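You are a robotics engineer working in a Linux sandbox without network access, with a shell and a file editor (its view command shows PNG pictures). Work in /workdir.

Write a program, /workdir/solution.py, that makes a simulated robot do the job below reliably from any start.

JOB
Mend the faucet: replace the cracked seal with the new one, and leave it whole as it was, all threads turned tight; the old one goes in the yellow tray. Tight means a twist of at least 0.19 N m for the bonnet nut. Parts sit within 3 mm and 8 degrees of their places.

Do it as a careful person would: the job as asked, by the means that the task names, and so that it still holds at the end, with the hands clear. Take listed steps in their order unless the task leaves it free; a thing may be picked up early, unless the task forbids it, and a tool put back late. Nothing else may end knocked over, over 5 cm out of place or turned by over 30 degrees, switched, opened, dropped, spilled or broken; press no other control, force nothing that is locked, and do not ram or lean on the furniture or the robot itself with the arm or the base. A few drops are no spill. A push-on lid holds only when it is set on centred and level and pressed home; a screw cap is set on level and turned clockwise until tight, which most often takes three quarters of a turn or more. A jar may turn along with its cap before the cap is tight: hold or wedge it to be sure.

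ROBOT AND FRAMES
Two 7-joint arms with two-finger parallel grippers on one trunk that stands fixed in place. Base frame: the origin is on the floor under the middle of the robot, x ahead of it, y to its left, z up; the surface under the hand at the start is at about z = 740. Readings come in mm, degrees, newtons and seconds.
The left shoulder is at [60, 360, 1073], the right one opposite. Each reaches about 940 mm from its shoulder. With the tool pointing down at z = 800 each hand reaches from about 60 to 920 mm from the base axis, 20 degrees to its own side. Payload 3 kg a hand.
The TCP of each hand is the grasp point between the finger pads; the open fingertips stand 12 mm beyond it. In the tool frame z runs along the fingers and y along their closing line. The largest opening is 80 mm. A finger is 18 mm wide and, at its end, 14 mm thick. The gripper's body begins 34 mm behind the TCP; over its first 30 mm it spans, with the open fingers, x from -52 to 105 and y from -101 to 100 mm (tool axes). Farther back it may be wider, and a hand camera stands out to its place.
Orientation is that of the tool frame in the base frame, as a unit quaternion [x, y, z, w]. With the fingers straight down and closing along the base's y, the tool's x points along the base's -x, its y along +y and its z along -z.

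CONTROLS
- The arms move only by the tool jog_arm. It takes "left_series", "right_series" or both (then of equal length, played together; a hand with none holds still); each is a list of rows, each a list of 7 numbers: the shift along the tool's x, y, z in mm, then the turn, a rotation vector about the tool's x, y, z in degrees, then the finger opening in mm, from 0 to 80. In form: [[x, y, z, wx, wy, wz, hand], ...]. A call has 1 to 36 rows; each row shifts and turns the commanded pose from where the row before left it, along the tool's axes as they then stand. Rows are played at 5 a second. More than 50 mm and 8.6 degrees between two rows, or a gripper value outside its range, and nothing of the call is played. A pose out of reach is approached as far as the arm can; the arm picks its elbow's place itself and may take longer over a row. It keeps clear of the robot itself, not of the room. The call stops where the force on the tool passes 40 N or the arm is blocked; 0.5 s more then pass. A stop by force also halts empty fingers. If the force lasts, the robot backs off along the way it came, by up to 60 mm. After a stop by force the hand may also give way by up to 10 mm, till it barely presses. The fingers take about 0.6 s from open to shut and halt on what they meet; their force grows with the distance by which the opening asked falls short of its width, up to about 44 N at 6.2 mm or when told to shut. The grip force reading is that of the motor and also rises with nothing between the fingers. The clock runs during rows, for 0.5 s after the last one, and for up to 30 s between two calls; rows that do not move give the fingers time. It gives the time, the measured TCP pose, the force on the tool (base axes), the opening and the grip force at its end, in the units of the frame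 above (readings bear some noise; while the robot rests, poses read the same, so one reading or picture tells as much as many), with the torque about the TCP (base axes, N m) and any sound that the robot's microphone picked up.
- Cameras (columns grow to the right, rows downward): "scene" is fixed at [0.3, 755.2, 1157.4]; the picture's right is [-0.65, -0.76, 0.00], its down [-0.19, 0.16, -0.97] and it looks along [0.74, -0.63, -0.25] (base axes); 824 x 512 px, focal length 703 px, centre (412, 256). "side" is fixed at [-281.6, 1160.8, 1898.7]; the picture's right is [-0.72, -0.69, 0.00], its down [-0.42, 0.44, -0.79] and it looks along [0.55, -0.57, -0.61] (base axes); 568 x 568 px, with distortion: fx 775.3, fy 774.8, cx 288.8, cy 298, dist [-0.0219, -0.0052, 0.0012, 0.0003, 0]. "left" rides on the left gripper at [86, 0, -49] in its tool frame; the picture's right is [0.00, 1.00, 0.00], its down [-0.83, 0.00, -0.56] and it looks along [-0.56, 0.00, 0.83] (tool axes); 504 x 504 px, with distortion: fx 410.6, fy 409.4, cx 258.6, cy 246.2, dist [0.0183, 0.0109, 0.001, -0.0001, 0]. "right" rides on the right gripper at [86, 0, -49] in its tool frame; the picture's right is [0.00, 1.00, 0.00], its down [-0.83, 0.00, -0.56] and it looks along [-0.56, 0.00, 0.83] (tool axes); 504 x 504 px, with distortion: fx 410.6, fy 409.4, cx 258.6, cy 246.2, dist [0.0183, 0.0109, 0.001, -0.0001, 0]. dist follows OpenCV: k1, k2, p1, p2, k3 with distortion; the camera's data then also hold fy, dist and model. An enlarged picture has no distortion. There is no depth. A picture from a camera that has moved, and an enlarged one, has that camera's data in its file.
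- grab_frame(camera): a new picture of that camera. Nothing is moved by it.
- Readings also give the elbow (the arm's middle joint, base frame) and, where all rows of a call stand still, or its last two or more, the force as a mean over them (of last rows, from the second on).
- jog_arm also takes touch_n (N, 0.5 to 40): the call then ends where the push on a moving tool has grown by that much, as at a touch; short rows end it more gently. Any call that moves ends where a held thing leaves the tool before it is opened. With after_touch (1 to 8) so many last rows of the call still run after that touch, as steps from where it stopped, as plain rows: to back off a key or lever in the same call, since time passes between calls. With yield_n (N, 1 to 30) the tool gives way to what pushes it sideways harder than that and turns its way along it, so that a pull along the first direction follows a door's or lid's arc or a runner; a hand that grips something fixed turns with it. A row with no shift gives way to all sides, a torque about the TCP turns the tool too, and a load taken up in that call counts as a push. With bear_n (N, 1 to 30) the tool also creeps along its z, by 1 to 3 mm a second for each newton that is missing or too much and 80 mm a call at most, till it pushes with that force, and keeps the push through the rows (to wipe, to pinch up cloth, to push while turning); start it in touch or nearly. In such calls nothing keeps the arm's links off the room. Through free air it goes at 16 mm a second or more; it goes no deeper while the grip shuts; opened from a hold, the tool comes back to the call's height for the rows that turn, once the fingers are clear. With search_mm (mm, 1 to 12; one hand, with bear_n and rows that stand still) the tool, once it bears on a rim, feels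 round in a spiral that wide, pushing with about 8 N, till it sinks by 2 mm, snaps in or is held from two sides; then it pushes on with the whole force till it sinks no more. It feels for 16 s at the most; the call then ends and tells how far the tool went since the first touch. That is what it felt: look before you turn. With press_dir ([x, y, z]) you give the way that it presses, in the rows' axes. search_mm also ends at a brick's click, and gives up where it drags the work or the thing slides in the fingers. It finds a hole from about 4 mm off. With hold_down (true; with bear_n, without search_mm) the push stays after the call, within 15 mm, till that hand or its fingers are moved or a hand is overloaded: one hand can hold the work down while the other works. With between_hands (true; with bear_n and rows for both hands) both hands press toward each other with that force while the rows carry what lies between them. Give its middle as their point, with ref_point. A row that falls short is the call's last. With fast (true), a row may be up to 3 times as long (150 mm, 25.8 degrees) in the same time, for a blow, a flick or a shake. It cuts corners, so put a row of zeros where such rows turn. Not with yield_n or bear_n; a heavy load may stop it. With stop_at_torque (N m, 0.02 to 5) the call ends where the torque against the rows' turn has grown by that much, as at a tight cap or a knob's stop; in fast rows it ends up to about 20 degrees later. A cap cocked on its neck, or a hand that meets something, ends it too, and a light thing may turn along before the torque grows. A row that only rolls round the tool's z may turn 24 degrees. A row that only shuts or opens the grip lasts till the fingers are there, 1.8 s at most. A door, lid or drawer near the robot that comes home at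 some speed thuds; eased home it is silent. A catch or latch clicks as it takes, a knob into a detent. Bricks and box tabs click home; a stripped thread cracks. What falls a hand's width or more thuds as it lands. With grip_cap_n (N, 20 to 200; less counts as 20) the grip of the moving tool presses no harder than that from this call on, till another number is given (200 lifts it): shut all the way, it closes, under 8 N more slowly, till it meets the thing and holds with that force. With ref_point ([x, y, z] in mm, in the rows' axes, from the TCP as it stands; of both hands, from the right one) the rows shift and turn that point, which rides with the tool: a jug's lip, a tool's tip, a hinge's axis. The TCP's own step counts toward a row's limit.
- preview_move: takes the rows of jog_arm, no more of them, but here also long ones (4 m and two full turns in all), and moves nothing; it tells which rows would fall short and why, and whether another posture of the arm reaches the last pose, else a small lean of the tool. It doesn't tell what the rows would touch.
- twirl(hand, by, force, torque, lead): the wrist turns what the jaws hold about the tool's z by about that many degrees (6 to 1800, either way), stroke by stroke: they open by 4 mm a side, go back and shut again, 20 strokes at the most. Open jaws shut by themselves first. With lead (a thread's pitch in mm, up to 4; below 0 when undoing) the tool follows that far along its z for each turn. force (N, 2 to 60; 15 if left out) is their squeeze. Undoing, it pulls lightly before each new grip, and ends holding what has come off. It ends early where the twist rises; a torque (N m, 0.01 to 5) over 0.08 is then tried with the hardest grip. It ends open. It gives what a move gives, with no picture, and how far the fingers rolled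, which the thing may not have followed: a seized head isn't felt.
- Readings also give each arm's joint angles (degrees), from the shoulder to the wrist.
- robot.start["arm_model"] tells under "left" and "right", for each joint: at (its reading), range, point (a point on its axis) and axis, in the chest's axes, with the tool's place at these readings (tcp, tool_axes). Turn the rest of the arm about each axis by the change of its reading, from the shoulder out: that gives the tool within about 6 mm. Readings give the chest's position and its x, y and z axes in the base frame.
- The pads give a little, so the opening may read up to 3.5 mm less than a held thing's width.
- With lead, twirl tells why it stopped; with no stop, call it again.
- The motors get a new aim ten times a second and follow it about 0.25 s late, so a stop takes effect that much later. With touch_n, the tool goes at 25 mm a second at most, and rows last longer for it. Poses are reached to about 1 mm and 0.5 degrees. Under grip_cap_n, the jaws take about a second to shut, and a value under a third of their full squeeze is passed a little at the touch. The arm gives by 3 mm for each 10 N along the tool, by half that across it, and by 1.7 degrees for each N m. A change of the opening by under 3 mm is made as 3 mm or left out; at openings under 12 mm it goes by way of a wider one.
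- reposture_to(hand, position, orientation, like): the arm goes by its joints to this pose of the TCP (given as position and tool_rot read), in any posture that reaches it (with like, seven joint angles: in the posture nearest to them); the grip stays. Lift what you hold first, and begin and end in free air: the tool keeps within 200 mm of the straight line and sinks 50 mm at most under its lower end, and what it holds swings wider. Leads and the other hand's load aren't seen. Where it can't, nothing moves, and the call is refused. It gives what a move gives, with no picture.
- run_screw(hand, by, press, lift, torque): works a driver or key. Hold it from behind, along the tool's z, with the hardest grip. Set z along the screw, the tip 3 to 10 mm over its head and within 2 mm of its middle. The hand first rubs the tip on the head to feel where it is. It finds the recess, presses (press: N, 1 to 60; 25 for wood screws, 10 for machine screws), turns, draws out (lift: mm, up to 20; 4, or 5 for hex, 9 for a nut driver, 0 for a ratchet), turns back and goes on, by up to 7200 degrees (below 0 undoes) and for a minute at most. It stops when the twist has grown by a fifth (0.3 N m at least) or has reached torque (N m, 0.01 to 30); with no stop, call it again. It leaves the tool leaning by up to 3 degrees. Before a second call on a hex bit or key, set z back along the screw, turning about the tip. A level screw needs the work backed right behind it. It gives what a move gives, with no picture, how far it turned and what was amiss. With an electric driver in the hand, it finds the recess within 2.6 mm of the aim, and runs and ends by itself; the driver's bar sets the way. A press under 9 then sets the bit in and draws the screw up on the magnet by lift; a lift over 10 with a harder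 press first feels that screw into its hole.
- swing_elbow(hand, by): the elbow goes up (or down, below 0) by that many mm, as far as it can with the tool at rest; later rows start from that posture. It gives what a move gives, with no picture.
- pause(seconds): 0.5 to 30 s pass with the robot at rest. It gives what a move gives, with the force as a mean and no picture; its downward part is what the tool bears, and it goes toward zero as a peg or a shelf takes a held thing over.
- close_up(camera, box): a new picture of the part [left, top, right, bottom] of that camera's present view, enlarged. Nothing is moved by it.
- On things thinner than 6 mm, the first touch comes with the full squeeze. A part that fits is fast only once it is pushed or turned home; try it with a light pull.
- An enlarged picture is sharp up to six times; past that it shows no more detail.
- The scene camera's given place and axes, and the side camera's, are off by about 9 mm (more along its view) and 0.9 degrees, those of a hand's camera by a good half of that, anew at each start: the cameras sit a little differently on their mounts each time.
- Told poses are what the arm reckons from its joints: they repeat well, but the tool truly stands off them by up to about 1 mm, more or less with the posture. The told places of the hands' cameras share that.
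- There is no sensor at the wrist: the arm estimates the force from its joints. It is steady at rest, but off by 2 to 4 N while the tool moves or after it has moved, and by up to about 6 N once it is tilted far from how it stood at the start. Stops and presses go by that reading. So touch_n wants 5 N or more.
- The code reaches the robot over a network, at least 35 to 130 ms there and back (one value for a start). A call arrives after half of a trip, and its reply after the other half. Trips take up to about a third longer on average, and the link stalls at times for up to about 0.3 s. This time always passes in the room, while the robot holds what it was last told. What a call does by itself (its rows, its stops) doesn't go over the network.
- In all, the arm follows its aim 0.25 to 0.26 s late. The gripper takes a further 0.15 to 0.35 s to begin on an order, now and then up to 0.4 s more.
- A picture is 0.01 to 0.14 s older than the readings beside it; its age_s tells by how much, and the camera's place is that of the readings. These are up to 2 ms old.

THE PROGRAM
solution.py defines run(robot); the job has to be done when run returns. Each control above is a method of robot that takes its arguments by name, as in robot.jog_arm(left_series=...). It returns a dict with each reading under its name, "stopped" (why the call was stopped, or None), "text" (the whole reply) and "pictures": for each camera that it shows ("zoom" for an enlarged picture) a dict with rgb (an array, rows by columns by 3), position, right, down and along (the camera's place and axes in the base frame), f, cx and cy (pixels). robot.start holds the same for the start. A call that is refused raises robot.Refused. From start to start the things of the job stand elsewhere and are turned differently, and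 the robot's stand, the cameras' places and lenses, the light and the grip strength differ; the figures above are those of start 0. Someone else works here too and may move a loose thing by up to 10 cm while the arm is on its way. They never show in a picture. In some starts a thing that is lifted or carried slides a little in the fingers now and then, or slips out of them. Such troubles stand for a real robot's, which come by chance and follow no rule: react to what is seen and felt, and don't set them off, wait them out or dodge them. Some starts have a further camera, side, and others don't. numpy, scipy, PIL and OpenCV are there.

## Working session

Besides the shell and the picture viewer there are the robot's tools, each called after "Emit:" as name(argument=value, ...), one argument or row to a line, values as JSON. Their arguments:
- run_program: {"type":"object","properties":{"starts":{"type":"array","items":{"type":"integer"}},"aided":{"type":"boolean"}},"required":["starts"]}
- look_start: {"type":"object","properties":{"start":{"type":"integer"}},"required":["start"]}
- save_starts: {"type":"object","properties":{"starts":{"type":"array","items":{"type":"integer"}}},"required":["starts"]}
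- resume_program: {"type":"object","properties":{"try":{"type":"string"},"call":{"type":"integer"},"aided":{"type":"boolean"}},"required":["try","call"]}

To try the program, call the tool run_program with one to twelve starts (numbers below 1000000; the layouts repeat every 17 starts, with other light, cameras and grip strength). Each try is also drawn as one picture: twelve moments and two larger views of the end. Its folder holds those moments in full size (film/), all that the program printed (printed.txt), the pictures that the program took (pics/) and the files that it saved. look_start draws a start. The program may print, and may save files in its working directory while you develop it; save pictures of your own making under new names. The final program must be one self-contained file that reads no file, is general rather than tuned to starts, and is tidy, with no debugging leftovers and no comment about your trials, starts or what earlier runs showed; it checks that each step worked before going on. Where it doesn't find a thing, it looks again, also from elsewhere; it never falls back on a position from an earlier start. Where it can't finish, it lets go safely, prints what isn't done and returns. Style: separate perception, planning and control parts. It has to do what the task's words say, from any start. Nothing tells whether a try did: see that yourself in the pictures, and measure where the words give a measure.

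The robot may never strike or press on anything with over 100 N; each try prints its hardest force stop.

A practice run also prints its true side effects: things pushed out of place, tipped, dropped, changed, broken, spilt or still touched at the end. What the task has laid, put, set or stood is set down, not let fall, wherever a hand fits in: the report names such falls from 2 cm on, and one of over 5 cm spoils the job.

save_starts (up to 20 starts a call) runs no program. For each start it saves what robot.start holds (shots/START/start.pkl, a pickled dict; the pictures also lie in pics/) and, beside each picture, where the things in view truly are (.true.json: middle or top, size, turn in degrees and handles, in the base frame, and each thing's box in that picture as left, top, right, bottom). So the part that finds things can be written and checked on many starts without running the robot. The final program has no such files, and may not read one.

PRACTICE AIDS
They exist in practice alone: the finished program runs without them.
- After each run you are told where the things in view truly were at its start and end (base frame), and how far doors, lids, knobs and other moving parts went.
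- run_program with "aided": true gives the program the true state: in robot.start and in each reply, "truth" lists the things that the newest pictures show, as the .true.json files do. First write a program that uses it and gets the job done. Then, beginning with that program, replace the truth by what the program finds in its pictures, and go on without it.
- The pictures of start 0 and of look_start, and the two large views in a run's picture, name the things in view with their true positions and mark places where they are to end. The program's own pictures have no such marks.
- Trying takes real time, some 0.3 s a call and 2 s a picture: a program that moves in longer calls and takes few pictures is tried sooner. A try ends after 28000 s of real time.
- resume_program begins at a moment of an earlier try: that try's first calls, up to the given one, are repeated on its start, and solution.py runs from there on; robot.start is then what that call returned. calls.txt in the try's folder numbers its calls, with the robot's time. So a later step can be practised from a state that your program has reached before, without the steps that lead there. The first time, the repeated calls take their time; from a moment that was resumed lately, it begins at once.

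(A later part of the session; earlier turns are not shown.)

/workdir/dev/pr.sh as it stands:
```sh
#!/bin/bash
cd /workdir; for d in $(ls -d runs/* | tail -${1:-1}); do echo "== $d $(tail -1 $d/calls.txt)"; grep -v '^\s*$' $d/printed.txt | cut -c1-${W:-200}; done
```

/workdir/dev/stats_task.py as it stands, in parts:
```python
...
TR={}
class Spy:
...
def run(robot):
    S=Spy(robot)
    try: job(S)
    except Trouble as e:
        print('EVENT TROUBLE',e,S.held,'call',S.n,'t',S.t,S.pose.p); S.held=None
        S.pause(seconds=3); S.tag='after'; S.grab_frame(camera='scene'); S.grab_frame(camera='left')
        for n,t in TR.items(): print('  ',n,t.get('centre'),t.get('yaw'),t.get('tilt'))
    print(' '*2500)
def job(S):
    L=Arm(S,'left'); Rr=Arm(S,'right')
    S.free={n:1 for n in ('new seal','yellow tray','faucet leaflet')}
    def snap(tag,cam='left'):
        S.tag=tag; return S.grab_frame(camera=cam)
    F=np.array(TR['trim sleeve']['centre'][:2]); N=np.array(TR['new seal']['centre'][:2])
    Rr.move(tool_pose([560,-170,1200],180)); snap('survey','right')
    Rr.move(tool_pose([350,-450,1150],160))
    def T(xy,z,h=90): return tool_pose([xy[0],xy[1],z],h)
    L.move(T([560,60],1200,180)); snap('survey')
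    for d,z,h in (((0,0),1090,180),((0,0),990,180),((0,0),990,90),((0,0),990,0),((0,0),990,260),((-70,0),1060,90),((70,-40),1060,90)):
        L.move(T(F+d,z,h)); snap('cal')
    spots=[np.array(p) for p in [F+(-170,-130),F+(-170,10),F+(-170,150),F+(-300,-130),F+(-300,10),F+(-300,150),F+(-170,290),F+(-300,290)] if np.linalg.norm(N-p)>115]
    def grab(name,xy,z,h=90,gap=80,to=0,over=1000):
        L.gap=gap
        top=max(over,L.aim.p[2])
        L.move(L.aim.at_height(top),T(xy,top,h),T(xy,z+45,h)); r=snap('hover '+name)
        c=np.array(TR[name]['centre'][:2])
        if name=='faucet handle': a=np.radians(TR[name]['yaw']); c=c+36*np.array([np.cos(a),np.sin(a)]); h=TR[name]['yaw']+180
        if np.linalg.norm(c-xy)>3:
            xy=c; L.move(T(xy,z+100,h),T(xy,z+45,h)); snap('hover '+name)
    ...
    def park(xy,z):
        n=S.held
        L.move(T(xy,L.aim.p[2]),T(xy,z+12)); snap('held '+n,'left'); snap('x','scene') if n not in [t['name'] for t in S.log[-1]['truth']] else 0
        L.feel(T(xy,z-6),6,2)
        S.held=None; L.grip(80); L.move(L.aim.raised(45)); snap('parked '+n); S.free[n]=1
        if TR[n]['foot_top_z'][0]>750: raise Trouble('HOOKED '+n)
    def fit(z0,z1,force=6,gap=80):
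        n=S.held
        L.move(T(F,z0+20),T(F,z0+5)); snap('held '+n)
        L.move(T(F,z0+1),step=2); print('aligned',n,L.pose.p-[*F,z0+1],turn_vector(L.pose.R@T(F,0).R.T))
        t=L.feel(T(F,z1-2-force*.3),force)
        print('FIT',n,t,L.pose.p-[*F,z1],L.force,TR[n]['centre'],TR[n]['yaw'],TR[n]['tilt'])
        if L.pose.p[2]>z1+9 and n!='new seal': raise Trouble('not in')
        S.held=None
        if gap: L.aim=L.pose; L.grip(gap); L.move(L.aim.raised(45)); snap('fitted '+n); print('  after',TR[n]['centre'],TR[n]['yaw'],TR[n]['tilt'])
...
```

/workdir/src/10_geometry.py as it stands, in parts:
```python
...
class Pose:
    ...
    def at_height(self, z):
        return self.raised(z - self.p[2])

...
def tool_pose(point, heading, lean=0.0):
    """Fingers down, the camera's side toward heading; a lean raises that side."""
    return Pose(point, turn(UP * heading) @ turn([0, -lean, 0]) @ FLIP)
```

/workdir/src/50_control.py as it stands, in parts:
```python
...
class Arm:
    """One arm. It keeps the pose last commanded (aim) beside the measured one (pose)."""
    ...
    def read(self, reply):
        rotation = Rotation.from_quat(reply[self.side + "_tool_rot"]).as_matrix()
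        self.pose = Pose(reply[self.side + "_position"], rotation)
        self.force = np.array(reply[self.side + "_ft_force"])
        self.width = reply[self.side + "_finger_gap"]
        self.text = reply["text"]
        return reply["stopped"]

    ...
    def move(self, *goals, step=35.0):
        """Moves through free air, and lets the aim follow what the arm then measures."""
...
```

Emit:
run_program(
  starts=[5,6,8],
  aided=true,
)

```text
start 5: the program ran to its end; ended at 51 s after 31 calls; force stops 0; side effects: none; picture: runs/033_start5/film.png
truly, at the start (base frame, mm): new seal middle [526.0, 83.0, 744.0], turned -178.0 degrees; faucet handle middle [670.0, 107.0, 936.0], turned -90.0 degrees; trim sleeve middle [670.0, 70.0, 879.0], turned -90.0 degrees; scrap top [811.0, -125.0, 744.0], turned 96.0 degrees; faucet leaflet middle [819.0, 461.0, 873.0], turned -89.0 degrees
truly, at the end (base frame, mm): new seal middle [526.0, 83.0, 744.0], turned -178.0 degrees; faucet handle middle [593.0, -158.0, 757.0], turned 125.0 degrees; trim sleeve middle [670.0, 70.0, 879.0], turned -90.0 degrees; scrap top [811.0, -125.0, 744.0], turned 96.0 degrees; yellow tray middle [811.0, -125.0, 752.0], turned 96.0 degrees

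start 6: the program ran to its end; ended at 75 s after 46 calls; force stops 0; side effects: mx dome on the floor; picture: runs/033_start6/film.png
truly, at the start (base frame, mm): new seal middle [566.0, -104.0, 744.0], turned 167.0 degrees; faucet handle middle [720.0, 157.0, 936.0], turned -90.0 degrees; trim sleeve middle [720.0, 120.0, 879.0], turned -90.0 degrees; scrap top [845.0, -73.0, 744.0], turned -63.0 degrees
truly, at the end (base frame, mm): new seal middle [566.0, -104.0, 744.0], turned 167.0 degrees; faucet cartridge middle [720.0, 120.0, 899.0], turned -90.0 degrees; faucet handle middle [551.0, 166.0, 757.0], turned -90.0 degrees; bonnet nut middle [720.0, 120.0, 876.0], turned -90.0 degrees; trim sleeve middle [385.0, -354.0, 28.0], turned -126.0 degrees; scrap top [845.0, -73.0, 744.0], turned -63.0 degrees

start 8: the program ran to its end; ended at 37 s after 22 calls; force stops 0; side effects: none; picture: runs/033_start8/film.png
truly, at the start (base frame, mm): new seal middle [690.0, -61.0, 744.0], turned -75.0 degrees; faucet handle middle [720.0, 107.0, 936.0], turned -90.0 degrees; trim sleeve middle [720.0, 70.0, 879.0], turned -90.0 degrees; scrap top [810.0, -141.0, 744.0], turned -76.0 degrees
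truly, at the end (base frame, mm): new seal middle [690.0, -61.0, 744.0], turned -75.0 degrees; faucet handle middle [720.0, 107.0, 936.0], turned -90.0 degrees; trim sleeve middle [720.0, 70.0, 879.0], turned -90.0 degrees; scrap top [810.0, -141.0, 744.0], turned -76.0 degrees; yellow tray middle [810.0, -141.0, 752.0], turned -76.0 degrees
```

```bash
cd /workdir; W=170 dev/pr.sh 3 | grep -v '^grip\|^   [a-z]* [a-z]* \['
```

```text
== runs/033_start5 31 50.5 s grab_frame
  heard 28 ['heard: thud']
EVENT SLID faucet handle call 28 t 46.7 [-140.01   94.13  133.54 -145.     10.  ] at [500.2 -59.9 888.2] gap 0.0 28.6 stopped in row 11 (left hand): the held thing left t
EVENT TROUBLE stopped in row 11 (left hand): the held thing left the tool; the commanded pose is now the measured one faucet handle call 28 t 46.7 [500.2 -59.9 888.2]
   scrap None 96.0 None
== runs/033_start6 46 74.5 s grab_frame
  pulling trim sleeve 0.10000000000002274 [  2.3   0.2 -15.8] None
  pulling trim sleeve 0.10000000000002274 [  3.6  -0.5 -19.1] None
  heard 41 ['heard: pop']
  heard 43 ['heard: thud']
EVENT SLID trim sleeve call 43 t 70.6 [ 165.   -245.47  385.1    -3.84   47.  ] at [ 454.2    5.8 1020. ] gap 0.0 30.6 stopped in row 10 (left hand): the held thing left 
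EVENT TROUBLE stopped in row 10 (left hand): the held thing left the tool; the commanded pose is now the measured one trim sleeve call 43 t 70.6 [ 454.2    5.8 1020. ]
  heard 44 ['heard: thud, thud, thud']
   scrap None -63.0 None
== runs/033_start8 22 37.3 s grab_frame
EVENT TROUBLE the arm fell short of its goal None call 19 t 33.6 [ 769.9   34.9 1060.4]
   scrap None -76.0 None
```

View /workdir/runs/033_start6/film.png

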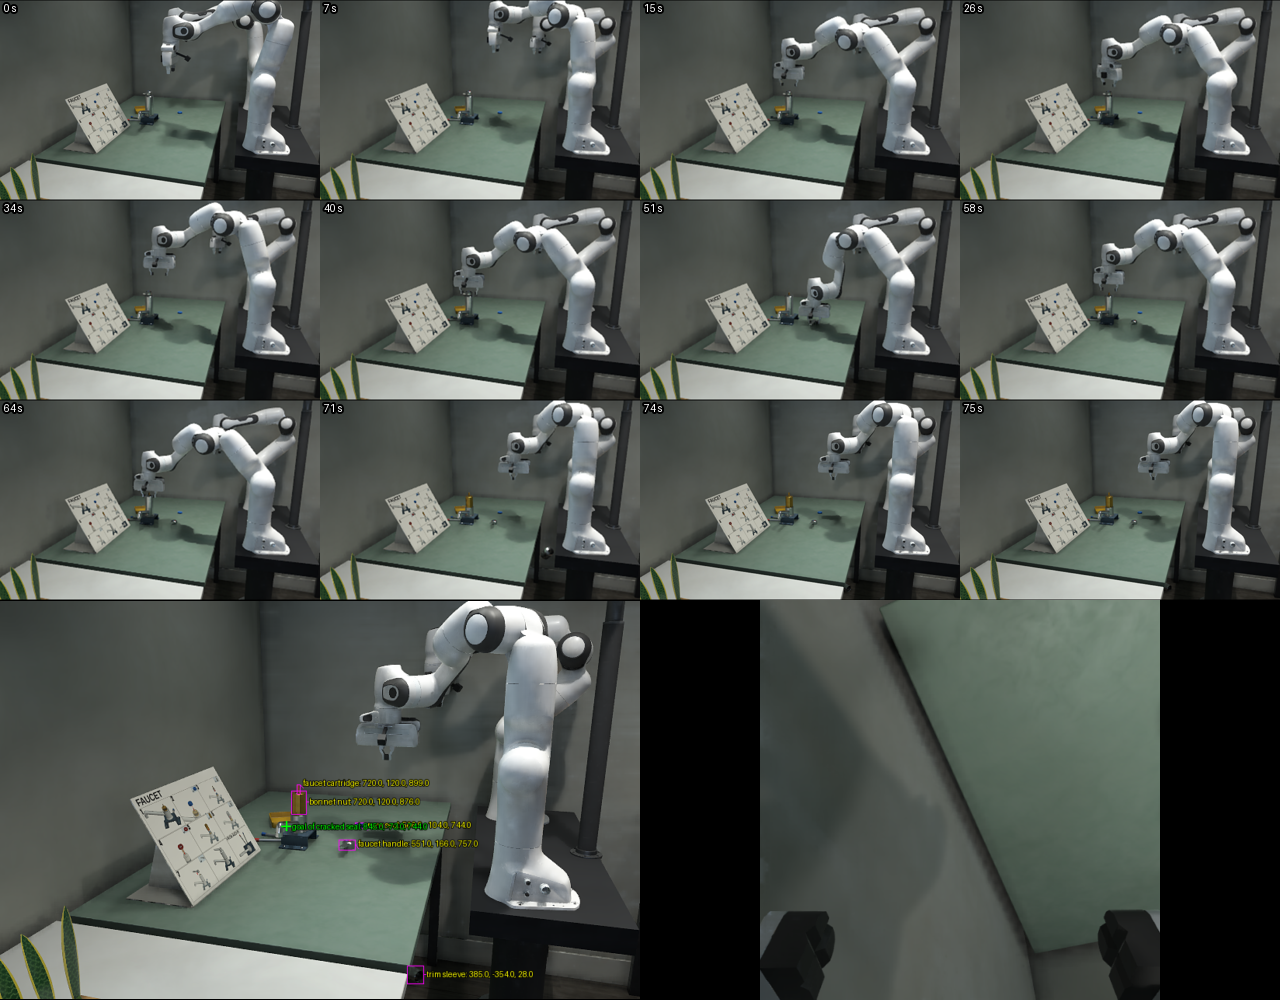

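```bash
cd /workdir
python3 - <<'E'
s=open('dev/stats_task.py').read()
s=s.replace("((0,0),1090,180),((0,0),990,180),((0,0),990,90),((0,0),990,0),((0,0),990,260),((-70,0),1060,90),((70,-40),1060,90)","((-20,0),1080,180),((0,0),990,180),((0,0),990,90),((0,0),990,0),((0,0),990,260),((-70,0),1060,90),((-30,60),1060,180)")
s=s.replace("[F+(-170,-130),F+(-170,10),F+(-170,150),F+(-300,-130),F+(-300,10),F+(-300,150),F+(-170,290),F+(-300,290)]","[F+(-160,-130),F+(-160,10),F+(-160,150),F+(-160,290),F+(-290,10),F+(-290,150),F+(-290,-130),F+(-290,290)]")
s=s.replace("L.move(T(xy,L.aim.p[2]),T(xy,z+12)); snap('held '+n,'left')","L.move(T(xy,L.aim.p[2]),T(xy,z+12),step=25); snap('held '+n,'left')")
s=s.replace("L.move(T(F,z0+20),T(F,z0+5)); snap","L.move(T(F,z0+10),T(F,z0+5),step=25); snap")
s=s.replace("S.grab_frame(camera='scene'); S.grab_frame(camera='left')","S.grab_frame(camera='scene'); A=Arm.last; A.aim=A.pose; A.gap=80; A.move(A.aim.at_height(1100),tool_pose([560,60,1150],180)); S.grab_frame(camera='left')")
s=s.replace("L=Arm(S,'left');","L=Arm.last=Arm(S,'left');")
s=s.replace("for n,t in TR.items(): print('  ',n,t.get('centre'),t.get('yaw'),t.get('tilt'))","print('END',[(n,t.get('centre'),t.get('yaw'),t.get('tilt')) for n,t in TR.items() if t.get('tilt')])")
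open('dev/stats_task.py','w').write(s)
E
cat src/10_geometry.py src/40_planning.py src/50_control.py dev/stats_task.py > solution.py
```

```text
(no output)
```

Emit:
run_program(
  starts=[2,3,6,8,10,11,13,14],
  aided=true,
)

```text
start 2: the program ran to its end; ended at 527 s after 166 calls; force stops 0; side effects: none; picture: runs/034_start2/film.png
truly, at the start (base frame, mm): new seal middle [646.0, -20.0, 744.0], turned 36.0 degrees; faucet handle middle [720.0, 157.0, 936.0], turned -90.0 degrees; trim sleeve middle [720.0, 120.0, 879.0], turned -90.0 degrees; scrap top [757.0, -102.0, 744.0], turned -171.0 degrees; yellow tray middle [757.0, -102.0, 752.0], turned -171.0 degrees
truly, at the end (base frame, mm): new seal middle [720.0, 120.0, 860.0], turned 90.0 degrees; faucet handle middle [720.0, 157.0, 936.0], turned -90.0 degrees; trim sleeve middle [720.0, 120.0, 879.0], turned -90.0 degrees; cracked seal middle [431.0, 269.0, 744.0], turned -90.0 degrees; scrap top [757.0, -102.0, 744.0], turned -171.0 degrees; yellow tray middle [757.0, -102.0, 752.0], turned -171.0 degrees; faucet leaflet middle [910.0, 422.0, 873.0], turned -102.0 degrees

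start 3: the program ran to its end; ended at 519 s after 151 calls; force stops 0; side effects: none; picture: runs/034_start3/film.png
truly, at the start (base frame, mm): new seal middle [623.0, -60.0, 744.0], turned -166.0 degrees; faucet handle middle [670.0, 107.0, 936.0], turned -90.0 degrees; trim sleeve middle [670.0, 70.0, 879.0], turned -90.0 degrees; scrap top [808.0, -88.0, 744.0], turned -152.0 degrees
truly, at the end (base frame, mm): new seal middle [670.0, 69.0, 860.0], turned 90.0 degrees; faucet handle middle [510.0, 116.0, 757.0], turned -90.0 degrees; bonnet nut middle [670.0, 70.0, 876.0], turned 87.0 degrees; trim sleeve middle [676.0, 97.0, 934.0], turned -92.0 degrees; scrap top [808.0, -88.0, 744.0], turned -152.0 degrees

start 6: the program ran to its end; ended at 598 s after 169 calls; force stops 0; side effects: none; picture: runs/034_start6/film.png
truly, at the start (base frame, mm): new seal middle [566.0, -104.0, 744.0], turned 167.0 degrees; faucet handle middle [720.0, 157.0, 936.0], turned -90.0 degrees; trim sleeve middle [720.0, 120.0, 879.0], turned -90.0 degrees; scrap top [845.0, -73.0, 744.0], turned -63.0 degrees
truly, at the end (base frame, mm): new seal middle [720.0, 120.0, 860.0], turned 89.0 degrees; faucet handle middle [721.0, 156.0, 936.0], turned -91.0 degrees; trim sleeve middle [720.0, 120.0, 880.0], turned -91.0 degrees; cracked seal middle [430.0, 270.0, 744.0], turned -90.0 degrees; scrap top [845.0, -73.0, 744.0], turned -63.0 degrees; yellow tray middle [845.0, -73.0, 752.0], turned -63.0 degrees; faucet leaflet middle [905.0, 447.0, 873.0], turned -90.0 degrees

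start 8: the program ran to its end; ended at 590 s after 170 calls; force stops 0; side effects: none; picture: runs/034_start8/film.png
truly, at the start (base frame, mm): new seal middle [690.0, -61.0, 744.0], turned -75.0 degrees; faucet handle middle [720.0, 107.0, 936.0], turned -90.0 degrees; trim sleeve middle [720.0, 70.0, 879.0], turned -90.0 degrees; scrap top [810.0, -141.0, 744.0], turned -76.0 degrees
truly, at the end (base frame, mm): new seal middle [720.0, 70.0, 860.0], turned -90.0 degrees; faucet handle middle [720.0, 106.0, 936.0], turned -90.0 degrees; trim sleeve middle [720.0, 70.0, 880.0], turned -90.0 degrees; cracked seal middle [430.0, 79.0, 744.0], turned -90.0 degrees; scrap top [810.0, -141.0, 744.0], turned -76.0 degrees

start 10: the program ran to its end; ended at 517 s after 166 calls; force stops 0; side effects: none; picture: runs/034_start10/film.png
truly, at the start (base frame, mm): new seal middle [640.0, -92.0, 744.0], turned 176.0 degrees; faucet handle middle [670.0, 107.0, 936.0], turned -90.0 degrees; trim sleeve middle [670.0, 70.0, 879.0], turned -90.0 degrees; scrap top [789.0, -105.0, 744.0], turned -100.0 degrees
truly, at the end (base frame, mm): new seal middle [670.0, 70.0, 860.0], turned 89.0 degrees; faucet handle middle [671.0, 107.0, 936.0], turned -90.0 degrees; trim sleeve middle [670.0, 70.0, 879.0], turned -90.0 degrees; cracked seal middle [380.0, 79.0, 744.0], turned -90.0 degrees; scrap top [789.0, -105.0, 744.0], turned -100.0 degrees; yellow tray middle [789.0, -105.0, 752.0], turned -100.0 degrees

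start 11: the program ran to its end; ended at 532 s after 168 calls; force stops 0; side effects: none; picture: runs/034_start11/film.png
truly, at the start (base frame, mm): new seal middle [501.0, -31.0, 744.0], turned 57.0 degrees; faucet handle middle [720.0, 157.0, 936.0], turned -90.0 degrees; trim sleeve middle [720.0, 120.0, 879.0], turned -90.0 degrees; scrap top [837.0, -91.0, 744.0], turned -16.0 degrees
truly, at the end (base frame, mm): new seal middle [720.0, 120.0, 860.0], turned 91.0 degrees; faucet handle middle [719.0, 156.0, 936.0], turned -90.0 degrees; trim sleeve middle [720.0, 120.0, 880.0], turned -89.0 degrees; cracked seal middle [428.0, 270.0, 744.0], turned -90.0 degrees; scrap top [837.0, -91.0, 744.0], turned -16.0 degrees; yellow tray middle [837.0, -91.0, 752.0], turned -16.0 degrees; faucet leaflet middle [898.0, 490.0, 873.0], turned -70.0 degrees

start 13: the program ran to its end; ended at 59 s after 32 calls; force stops 0; side effects: none; picture: runs/034_start13/film.png
truly, at the start (base frame, mm): new seal middle [725.0, -50.0, 744.0], turned -106.0 degrees; faucet handle middle [670.0, 107.0, 936.0], turned -90.0 degrees; trim sleeve middle [670.0, 70.0, 879.0], turned -90.0 degrees; scrap top [885.0, -57.0, 744.0], turned -74.0 degrees; faucet leaflet middle [769.0, 422.0, 873.0], turned -77.0 degrees
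truly, at the end (base frame, mm): new seal middle [725.0, -50.0, 744.0], turned -106.0 degrees; faucet cartridge middle [670.0, 70.0, 899.0], turned -90.0 degrees; faucet handle middle [600.0, -158.0, 751.0], turned 117.0 degrees; bonnet nut middle [670.0, 70.0, 876.0], turned -90.0 degrees; trim sleeve middle [670.0, 70.0, 879.0], turned -90.0 degrees; scrap top [885.0, -57.0, 744.0], turned -74.0 degrees

start 14: the program ran to its end; ended at 538 s after 167 calls; force stops 0; side effects: none; picture: runs/034_start14/film.png
truly, at the start (base frame, mm): new seal middle [570.0, -54.0, 744.0], turned 43.0 degrees; faucet handle middle [670.0, 157.0, 936.0], turned -90.0 degrees; trim sleeve middle [670.0, 120.0, 879.0], turned -90.0 degrees; scrap top [773.0, -78.0, 744.0], turned 49.0 degrees; faucet leaflet middle [810.0, 527.0, 873.0], turned -81.0 degrees
truly, at the end (base frame, mm): new seal middle [670.0, 120.0, 860.0], turned 89.0 degrees; faucet handle middle [670.0, 156.0, 936.0], turned -90.0 degrees; trim sleeve middle [670.0, 120.0, 879.0], turned -90.0 degrees; cracked seal middle [381.0, 269.0, 744.0], turned -90.0 degrees; scrap top [773.0, -78.0, 744.0], turned 49.0 degrees; yellow tray middle [773.0, -78.0, 752.0], turned 49.0 degrees
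```

```bash
cd /workdir; W=170 dev/pr.sh 8 | grep '^==\|EVENT\|DONE\|END'
```

```text
== runs/034_start10 166 517.2 s grab_frame
EVENT SLID faucet handle call 30 t 52.5 [-0.81  0.3  -3.5   0.   -4.  ] at [509.8 -60.3 756.3] gap 39.5 31.3 stopped in row 10 (left hand): the force on the tool changed 
EVENT SLID new seal call 101 t 298.5 [ 0.21 -0.28 -2.   -0.85  1.  ] at [670.4  69.5 868.3] gap 33.8 9.2 stopped in row 9 (left hand): the force on the tool changed by as
DONE 517.1
== runs/034_start11 168 532.4 s grab_frame
DONE 532.4
== runs/034_start13 32 58.7 s grab_frame
EVENT SLID faucet handle call 28 t 50.1 [-127.56  102.16  154.94 -147.59  118.  ] at [509.5 -60.3 913. ] gap 0.0 22.5 stopped in row 13 (left hand): the held thing left t
EVENT TROUBLE stopped in row 13 (left hand): the held thing left the tool; the commanded pose is now the measured one faucet handle call 28 t 50.1 [509.5 -60.3 913. ]
END [('faucet handle', [600.0, -158.0, 751.0], 117.0, 174)]
== runs/034_start14 167 538.5 s grab_frame
EVENT SLID faucet handle call 30 t 52.9 [-0.2   0.3  -1.85  0.   -4.  ] at [509.6 128.9 756.4] gap 39.5 37.3 stopped in row 9 (left hand): the force on the tool changed b
DONE 538.4
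== runs/034_start2 166 527.2 s grab_frame
EVENT SLID faucet handle call 30 t 53.7 [-1.2  -0.16 -3.3  -0.08 -4.  ] at [560.2 129.4 755.5] gap 39.5 31.0 stopped in row 9 (left hand): the force on the tool changed b
EVENT SLID bonnet nut call 61 t 240.5 [ 1.77  0.56 -0.71  0.39  0.  ] at [430.4 128.7 801.4] gap 47.8 31.3 stopped in row 9 (left hand): the force on the tool changed by 
DONE 527.1
== runs/034_start3 151 519.4 s grab_frame
EVENT SLID bonnet nut call 58 t 254.0 [-1.85  0.88 -0.69  0.03 -1.  ] at [380.   81.3 848.1] gap 47.8 27.7 None
EVENT MOVED trim sleeve call 135 t 492.2 [512.0, 360.0, 780.0] -90.0 -> [537.0, 434.0, 780.0] -92.0 0 hand [512.6 360.2 860.8]
EVENT MOVED trim sleeve call 137 t 494.3 [538.0, 435.0, 780.0] -92.0 -> [542.0, 449.0, 780.0] -92.0 0 hand [538.5 435.6 860.6]
EVENT TROUBLE not in trim sleeve call 147 t 511.3 [670.5  70.1 983.5]
END [('trim sleeve', [676.0, 97.0, 934.0], -92.0, 38)]
== runs/034_start6 169 597.5 s grab_frame
EVENT SLID faucet handle call 30 t 56.0 [-1.3   0.04 -3.15  0.08 -4.  ] at [560.1 130.  754.9] gap 39.4 39.9 stopped in row 10 (left hand): the force on the tool changed 
EVENT SLID new seal call 104 t 369.6 [-0.74 -0.47 -3.2   1.79 19.  ] at [720.5 119.1 878.8] gap 33.8 7.8 stopped in row 6 (left hand): the force on the tool changed by as
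EVENT SLID faucet handle call 163 t 590.9 [ 0.9   0.81  3.2  -0.84  4.  ] at [720.3 120.3 954.3] gap 39.4 38.9 None
DONE 597.4
== runs/034_start8 170 590.3 s grab_frame
EVENT SLID faucet handle call 30 t 53.0 [-0.01 -0.5  -2.5   0.   -4.  ] at [560.4 -60.4 754.6] gap 39.4 33.2 stopped in row 10 (left hand): the force on the tool changed 
EVENT SLID new seal call 99 t 357.4 [ 0.13  0.37  0.6  -4.21  0.  ] at [719.8  69.6 891.7] gap 33.1 4.4 None
EVENT TROUBLE the arm fell short of its goal None call 166 t 582.1 [719.8  70.1 975.5]
END [('faucet handle', [720.0, 106.0, 936.0], -90.0, 4)]
```

```bash
cd /workdir && ls && wc -l src/* dev/*
```

```text
dev
pics
runs
shots
solution.py
src
start0
v
vw.py
   91 src/10_geometry.py
   31 src/40_planning.py
   82 src/50_control.py
    1 dev/hk.sh
   32 dev/hooktest.py
   20 dev/last.sh
    2 dev/mk.sh
    2 dev/pr.sh
   40 dev/spy.py
  118 dev/stats_task.py
    3 dev/x.sh
  101 dev/xlib.py
  523 total
```

```bash
cd /workdir && cat src/10_geometry.py src/40_planning.py src/50_control.py
```

```text
import cv2
import numpy as np
from scipy.optimize import least_squares
from scipy.spatial.transform import Rotation

# ------------------------------------------------------------------ geometry
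# Lengths are in mm, angles in degrees, forces in N; places are in the base frame.

TABLE = 740.0
UP = np.array([0.0, 0.0, 1.0])
FLIP = np.diag([1.0, -1.0, -1.0])


def turn(vector):
    """The rotation matrix of a rotation vector."""
    return Rotation.from_rotvec(vector, degrees=True).as_matrix()


def turn_vector(matrix):
    return Rotation.from_matrix(matrix).as_rotvec(degrees=True)


def unit(vector):
    return vector / np.maximum(np.linalg.norm(vector, axis=-1, keepdims=True), 1e-9)


def wrap(angle, period=360.0):
    return (angle + period / 2) % period - period / 2


def bearing(vector):
    return np.degrees(np.arctan2(vector[1], vector[0]))


def swing(a, b):
    """The shortest turn that takes the unit vector a to b, as a rotation vector."""
    axis = np.cross(a, b)
    return unit(axis) * np.degrees(np.arctan2(np.linalg.norm(axis), a @ b))


class Pose:
    """A place p and an orientation R."""

    def __init__(self, p=(0, 0, 0), R=np.eye(3)):
        self.p, self.R = np.array(p, float), np.array(R, float)

    def __matmul__(self, other):
        return Pose(self.carry(other.p), self.R @ other.R)

    def inverse(self):
        return Pose(-self.R.T @ self.p, self.R.T)

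    def carry(self, points):
        """Points of this frame, in the frame above."""
        return np.asarray(points) @ self.R.T + self.p

    def local(self, points):
        """Points of the frame above, in this frame."""
        return (np.asarray(points) - self.p) @ self.R

    def moved(self, shift):
        return Pose(self.p + shift, self.R)

    def raised(self, height):
        return self.moved(UP * height)

    def at_height(self, z):
        return self.raised(z - self.p[2])

    def turned(self, vector, pivot=None):
        pivot = self.p if pivot is None else pivot
        R = turn(vector)
        return Pose(pivot + R @ (self.p - pivot), R @ self.R)

    @property
    def heading(self):
        return bearing(self.R[:, 0])

    @property
    def tilt(self):
        return np.linalg.norm(swing(UP, self.R[:, 2]))


def upright(point, heading=0.0):
    return Pose(point, turn(UP * heading))


def tool_pose(point, heading, lean=0.0):
    """Fingers down, the camera's side toward heading; a lean raises that side."""
    return Pose(point, turn(UP * heading) @ turn([0, -lean, 0]) @ FLIP)


# ------------------------------------------------------------------ planning

class Reach:
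    """What one arm can reach, and its ways between tool poses."""

    def __init__(self, start, side):
        chest = Pose(start["chest position"], np.transpose(start["chest axes"]))
        self.shoulder = chest.carry(start["arm_model"][side]["point"][0])
        self.inward = 1.0 if side == "right" else -1.0

    def angles(self, pose):
        """The tool's heading, counted within the wrist's range, and its lean as a rotation vector."""
        lean = swing(-UP, pose.R[:, 2])
        middle = bearing(pose.p - self.shoulder) + 180 + 45 * self.inward
        return middle + wrap(bearing(turn(-lean) @ pose.R[:, 0]) - middle), lean

    def path(self, corners, step, turn_step=7.0):
        """Poses along straight legs through the corners, easing in and out of each leg."""
        poses = []
        for a, b in zip(corners, corners[1:]):
            (heading_a, lean_a), (heading_b, lean_b) = self.angles(a), self.angles(b)
            rows = max(np.linalg.norm(b.p - a.p) / step,
                       (abs(heading_b - heading_a) + np.linalg.norm(lean_b - lean_a)) / turn_step)
            shares = np.ones(int(np.ceil(rows + 1e-6)) + (rows > 1))
            shares[[0, -1]] = 0.5
            for s in np.cumsum(shares) / shares.sum():
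                level = tool_pose(a.p + s * (b.p - a.p), heading_a + s * (heading_b - heading_a))
                poses.append(level.turned(lean_a + s * (lean_b - lean_a)))
        return poses


# ------------------------------------------------------------------- control

class Trouble(Exception):
    """A step went otherwise than planned; looking again and retrying may mend it."""


class Arm:
    """One arm. It keeps the pose last commanded (aim) beside the measured one (pose)."""

    def __init__(self, robot, side):
        self.robot, self.side = robot, side
        self.reach = Reach(robot.start, side)
        self.gap = 80.0
        self.read(robot.start)
        self.aim = self.pose

    def read(self, reply):
        rotation = Rotation.from_quat(reply[self.side + "_tool_rot"]).as_matrix()
        self.pose = Pose(reply[self.side + "_position"], rotation)
        self.force = np.array(reply[self.side + "_ft_force"])
        self.width = reply[self.side + "_finger_gap"]
        self.text = reply["text"]
        return reply["stopped"]

    def rows(self, poses):
        rows, last = [], self.aim
        for pose in poses:
            step = last.inverse() @ pose
            rows.append([*step.p.tolist(), *turn_vector(step.R).tolist(), float(self.gap)])
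            last = pose
        return {self.side + "_series": rows}

    def play(self, poses, **options):
        """Goes through the poses, one row each; returns why it stopped early, if it did."""
        for first in range(0, len(poses), 36):
            part = poses[first:first + 36]
            stopped = self.read(self.robot.jog_arm(**self.rows(part), **options))
            if stopped:
                self.aim = self.pose
                return stopped
            self.aim = part[-1]
        return None

    def move(self, *goals, step=35.0):
        """Moves through free air, and lets the aim follow what the arm then measures."""
        poses = self.reach.path([self.aim, *goals], step)
        far = len(poses) * step > 80
        stopped = self.play(poses)
        if stopped:
            raise Trouble(stopped)
        miss = self.pose.p - self.aim.p
        twist = turn_vector(self.pose.R @ self.aim.R.T)
        if np.linalg.norm(miss) > 6 or np.linalg.norm(twist) > 3:
            self.aim = self.pose
            raise Trouble("the arm fell short of its goal")
        self.aim = self.aim.turned(0.3 * twist).moved(miss * (0.8 if far else 0.3))

    def feel(self, goal, force, step=3.0):
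        """Moves straight to the goal till it touches; returns whether it did."""
        stopped = self.play(self.reach.path([self.aim, goal], step), touch_n=force)
        if stopped and "left the tool" in stopped:
            raise Trouble(stopped)
        return bool(stopped)

    def grip(self, gap):
        """Drives the fingers to an opening and returns the one they come to."""
        self.gap = gap
        for _ in range(2):
            if not self.play([self.aim] * 2):
                break
        return self.width

    def twirl(self, **options):
        stopped = self.read(self.robot.twirl(hand=self.side, **options))
        self.aim, self.gap = self.pose, min(self.width, 80.0)
        return stopped or ""

    def can_reach(self, pose):
        reply = self.robot.preview_move(**self.rows(self.reach.path([self.aim, pose], 4000.0, 60.0)))
        return "every row is in reach" in reply["text"]
```

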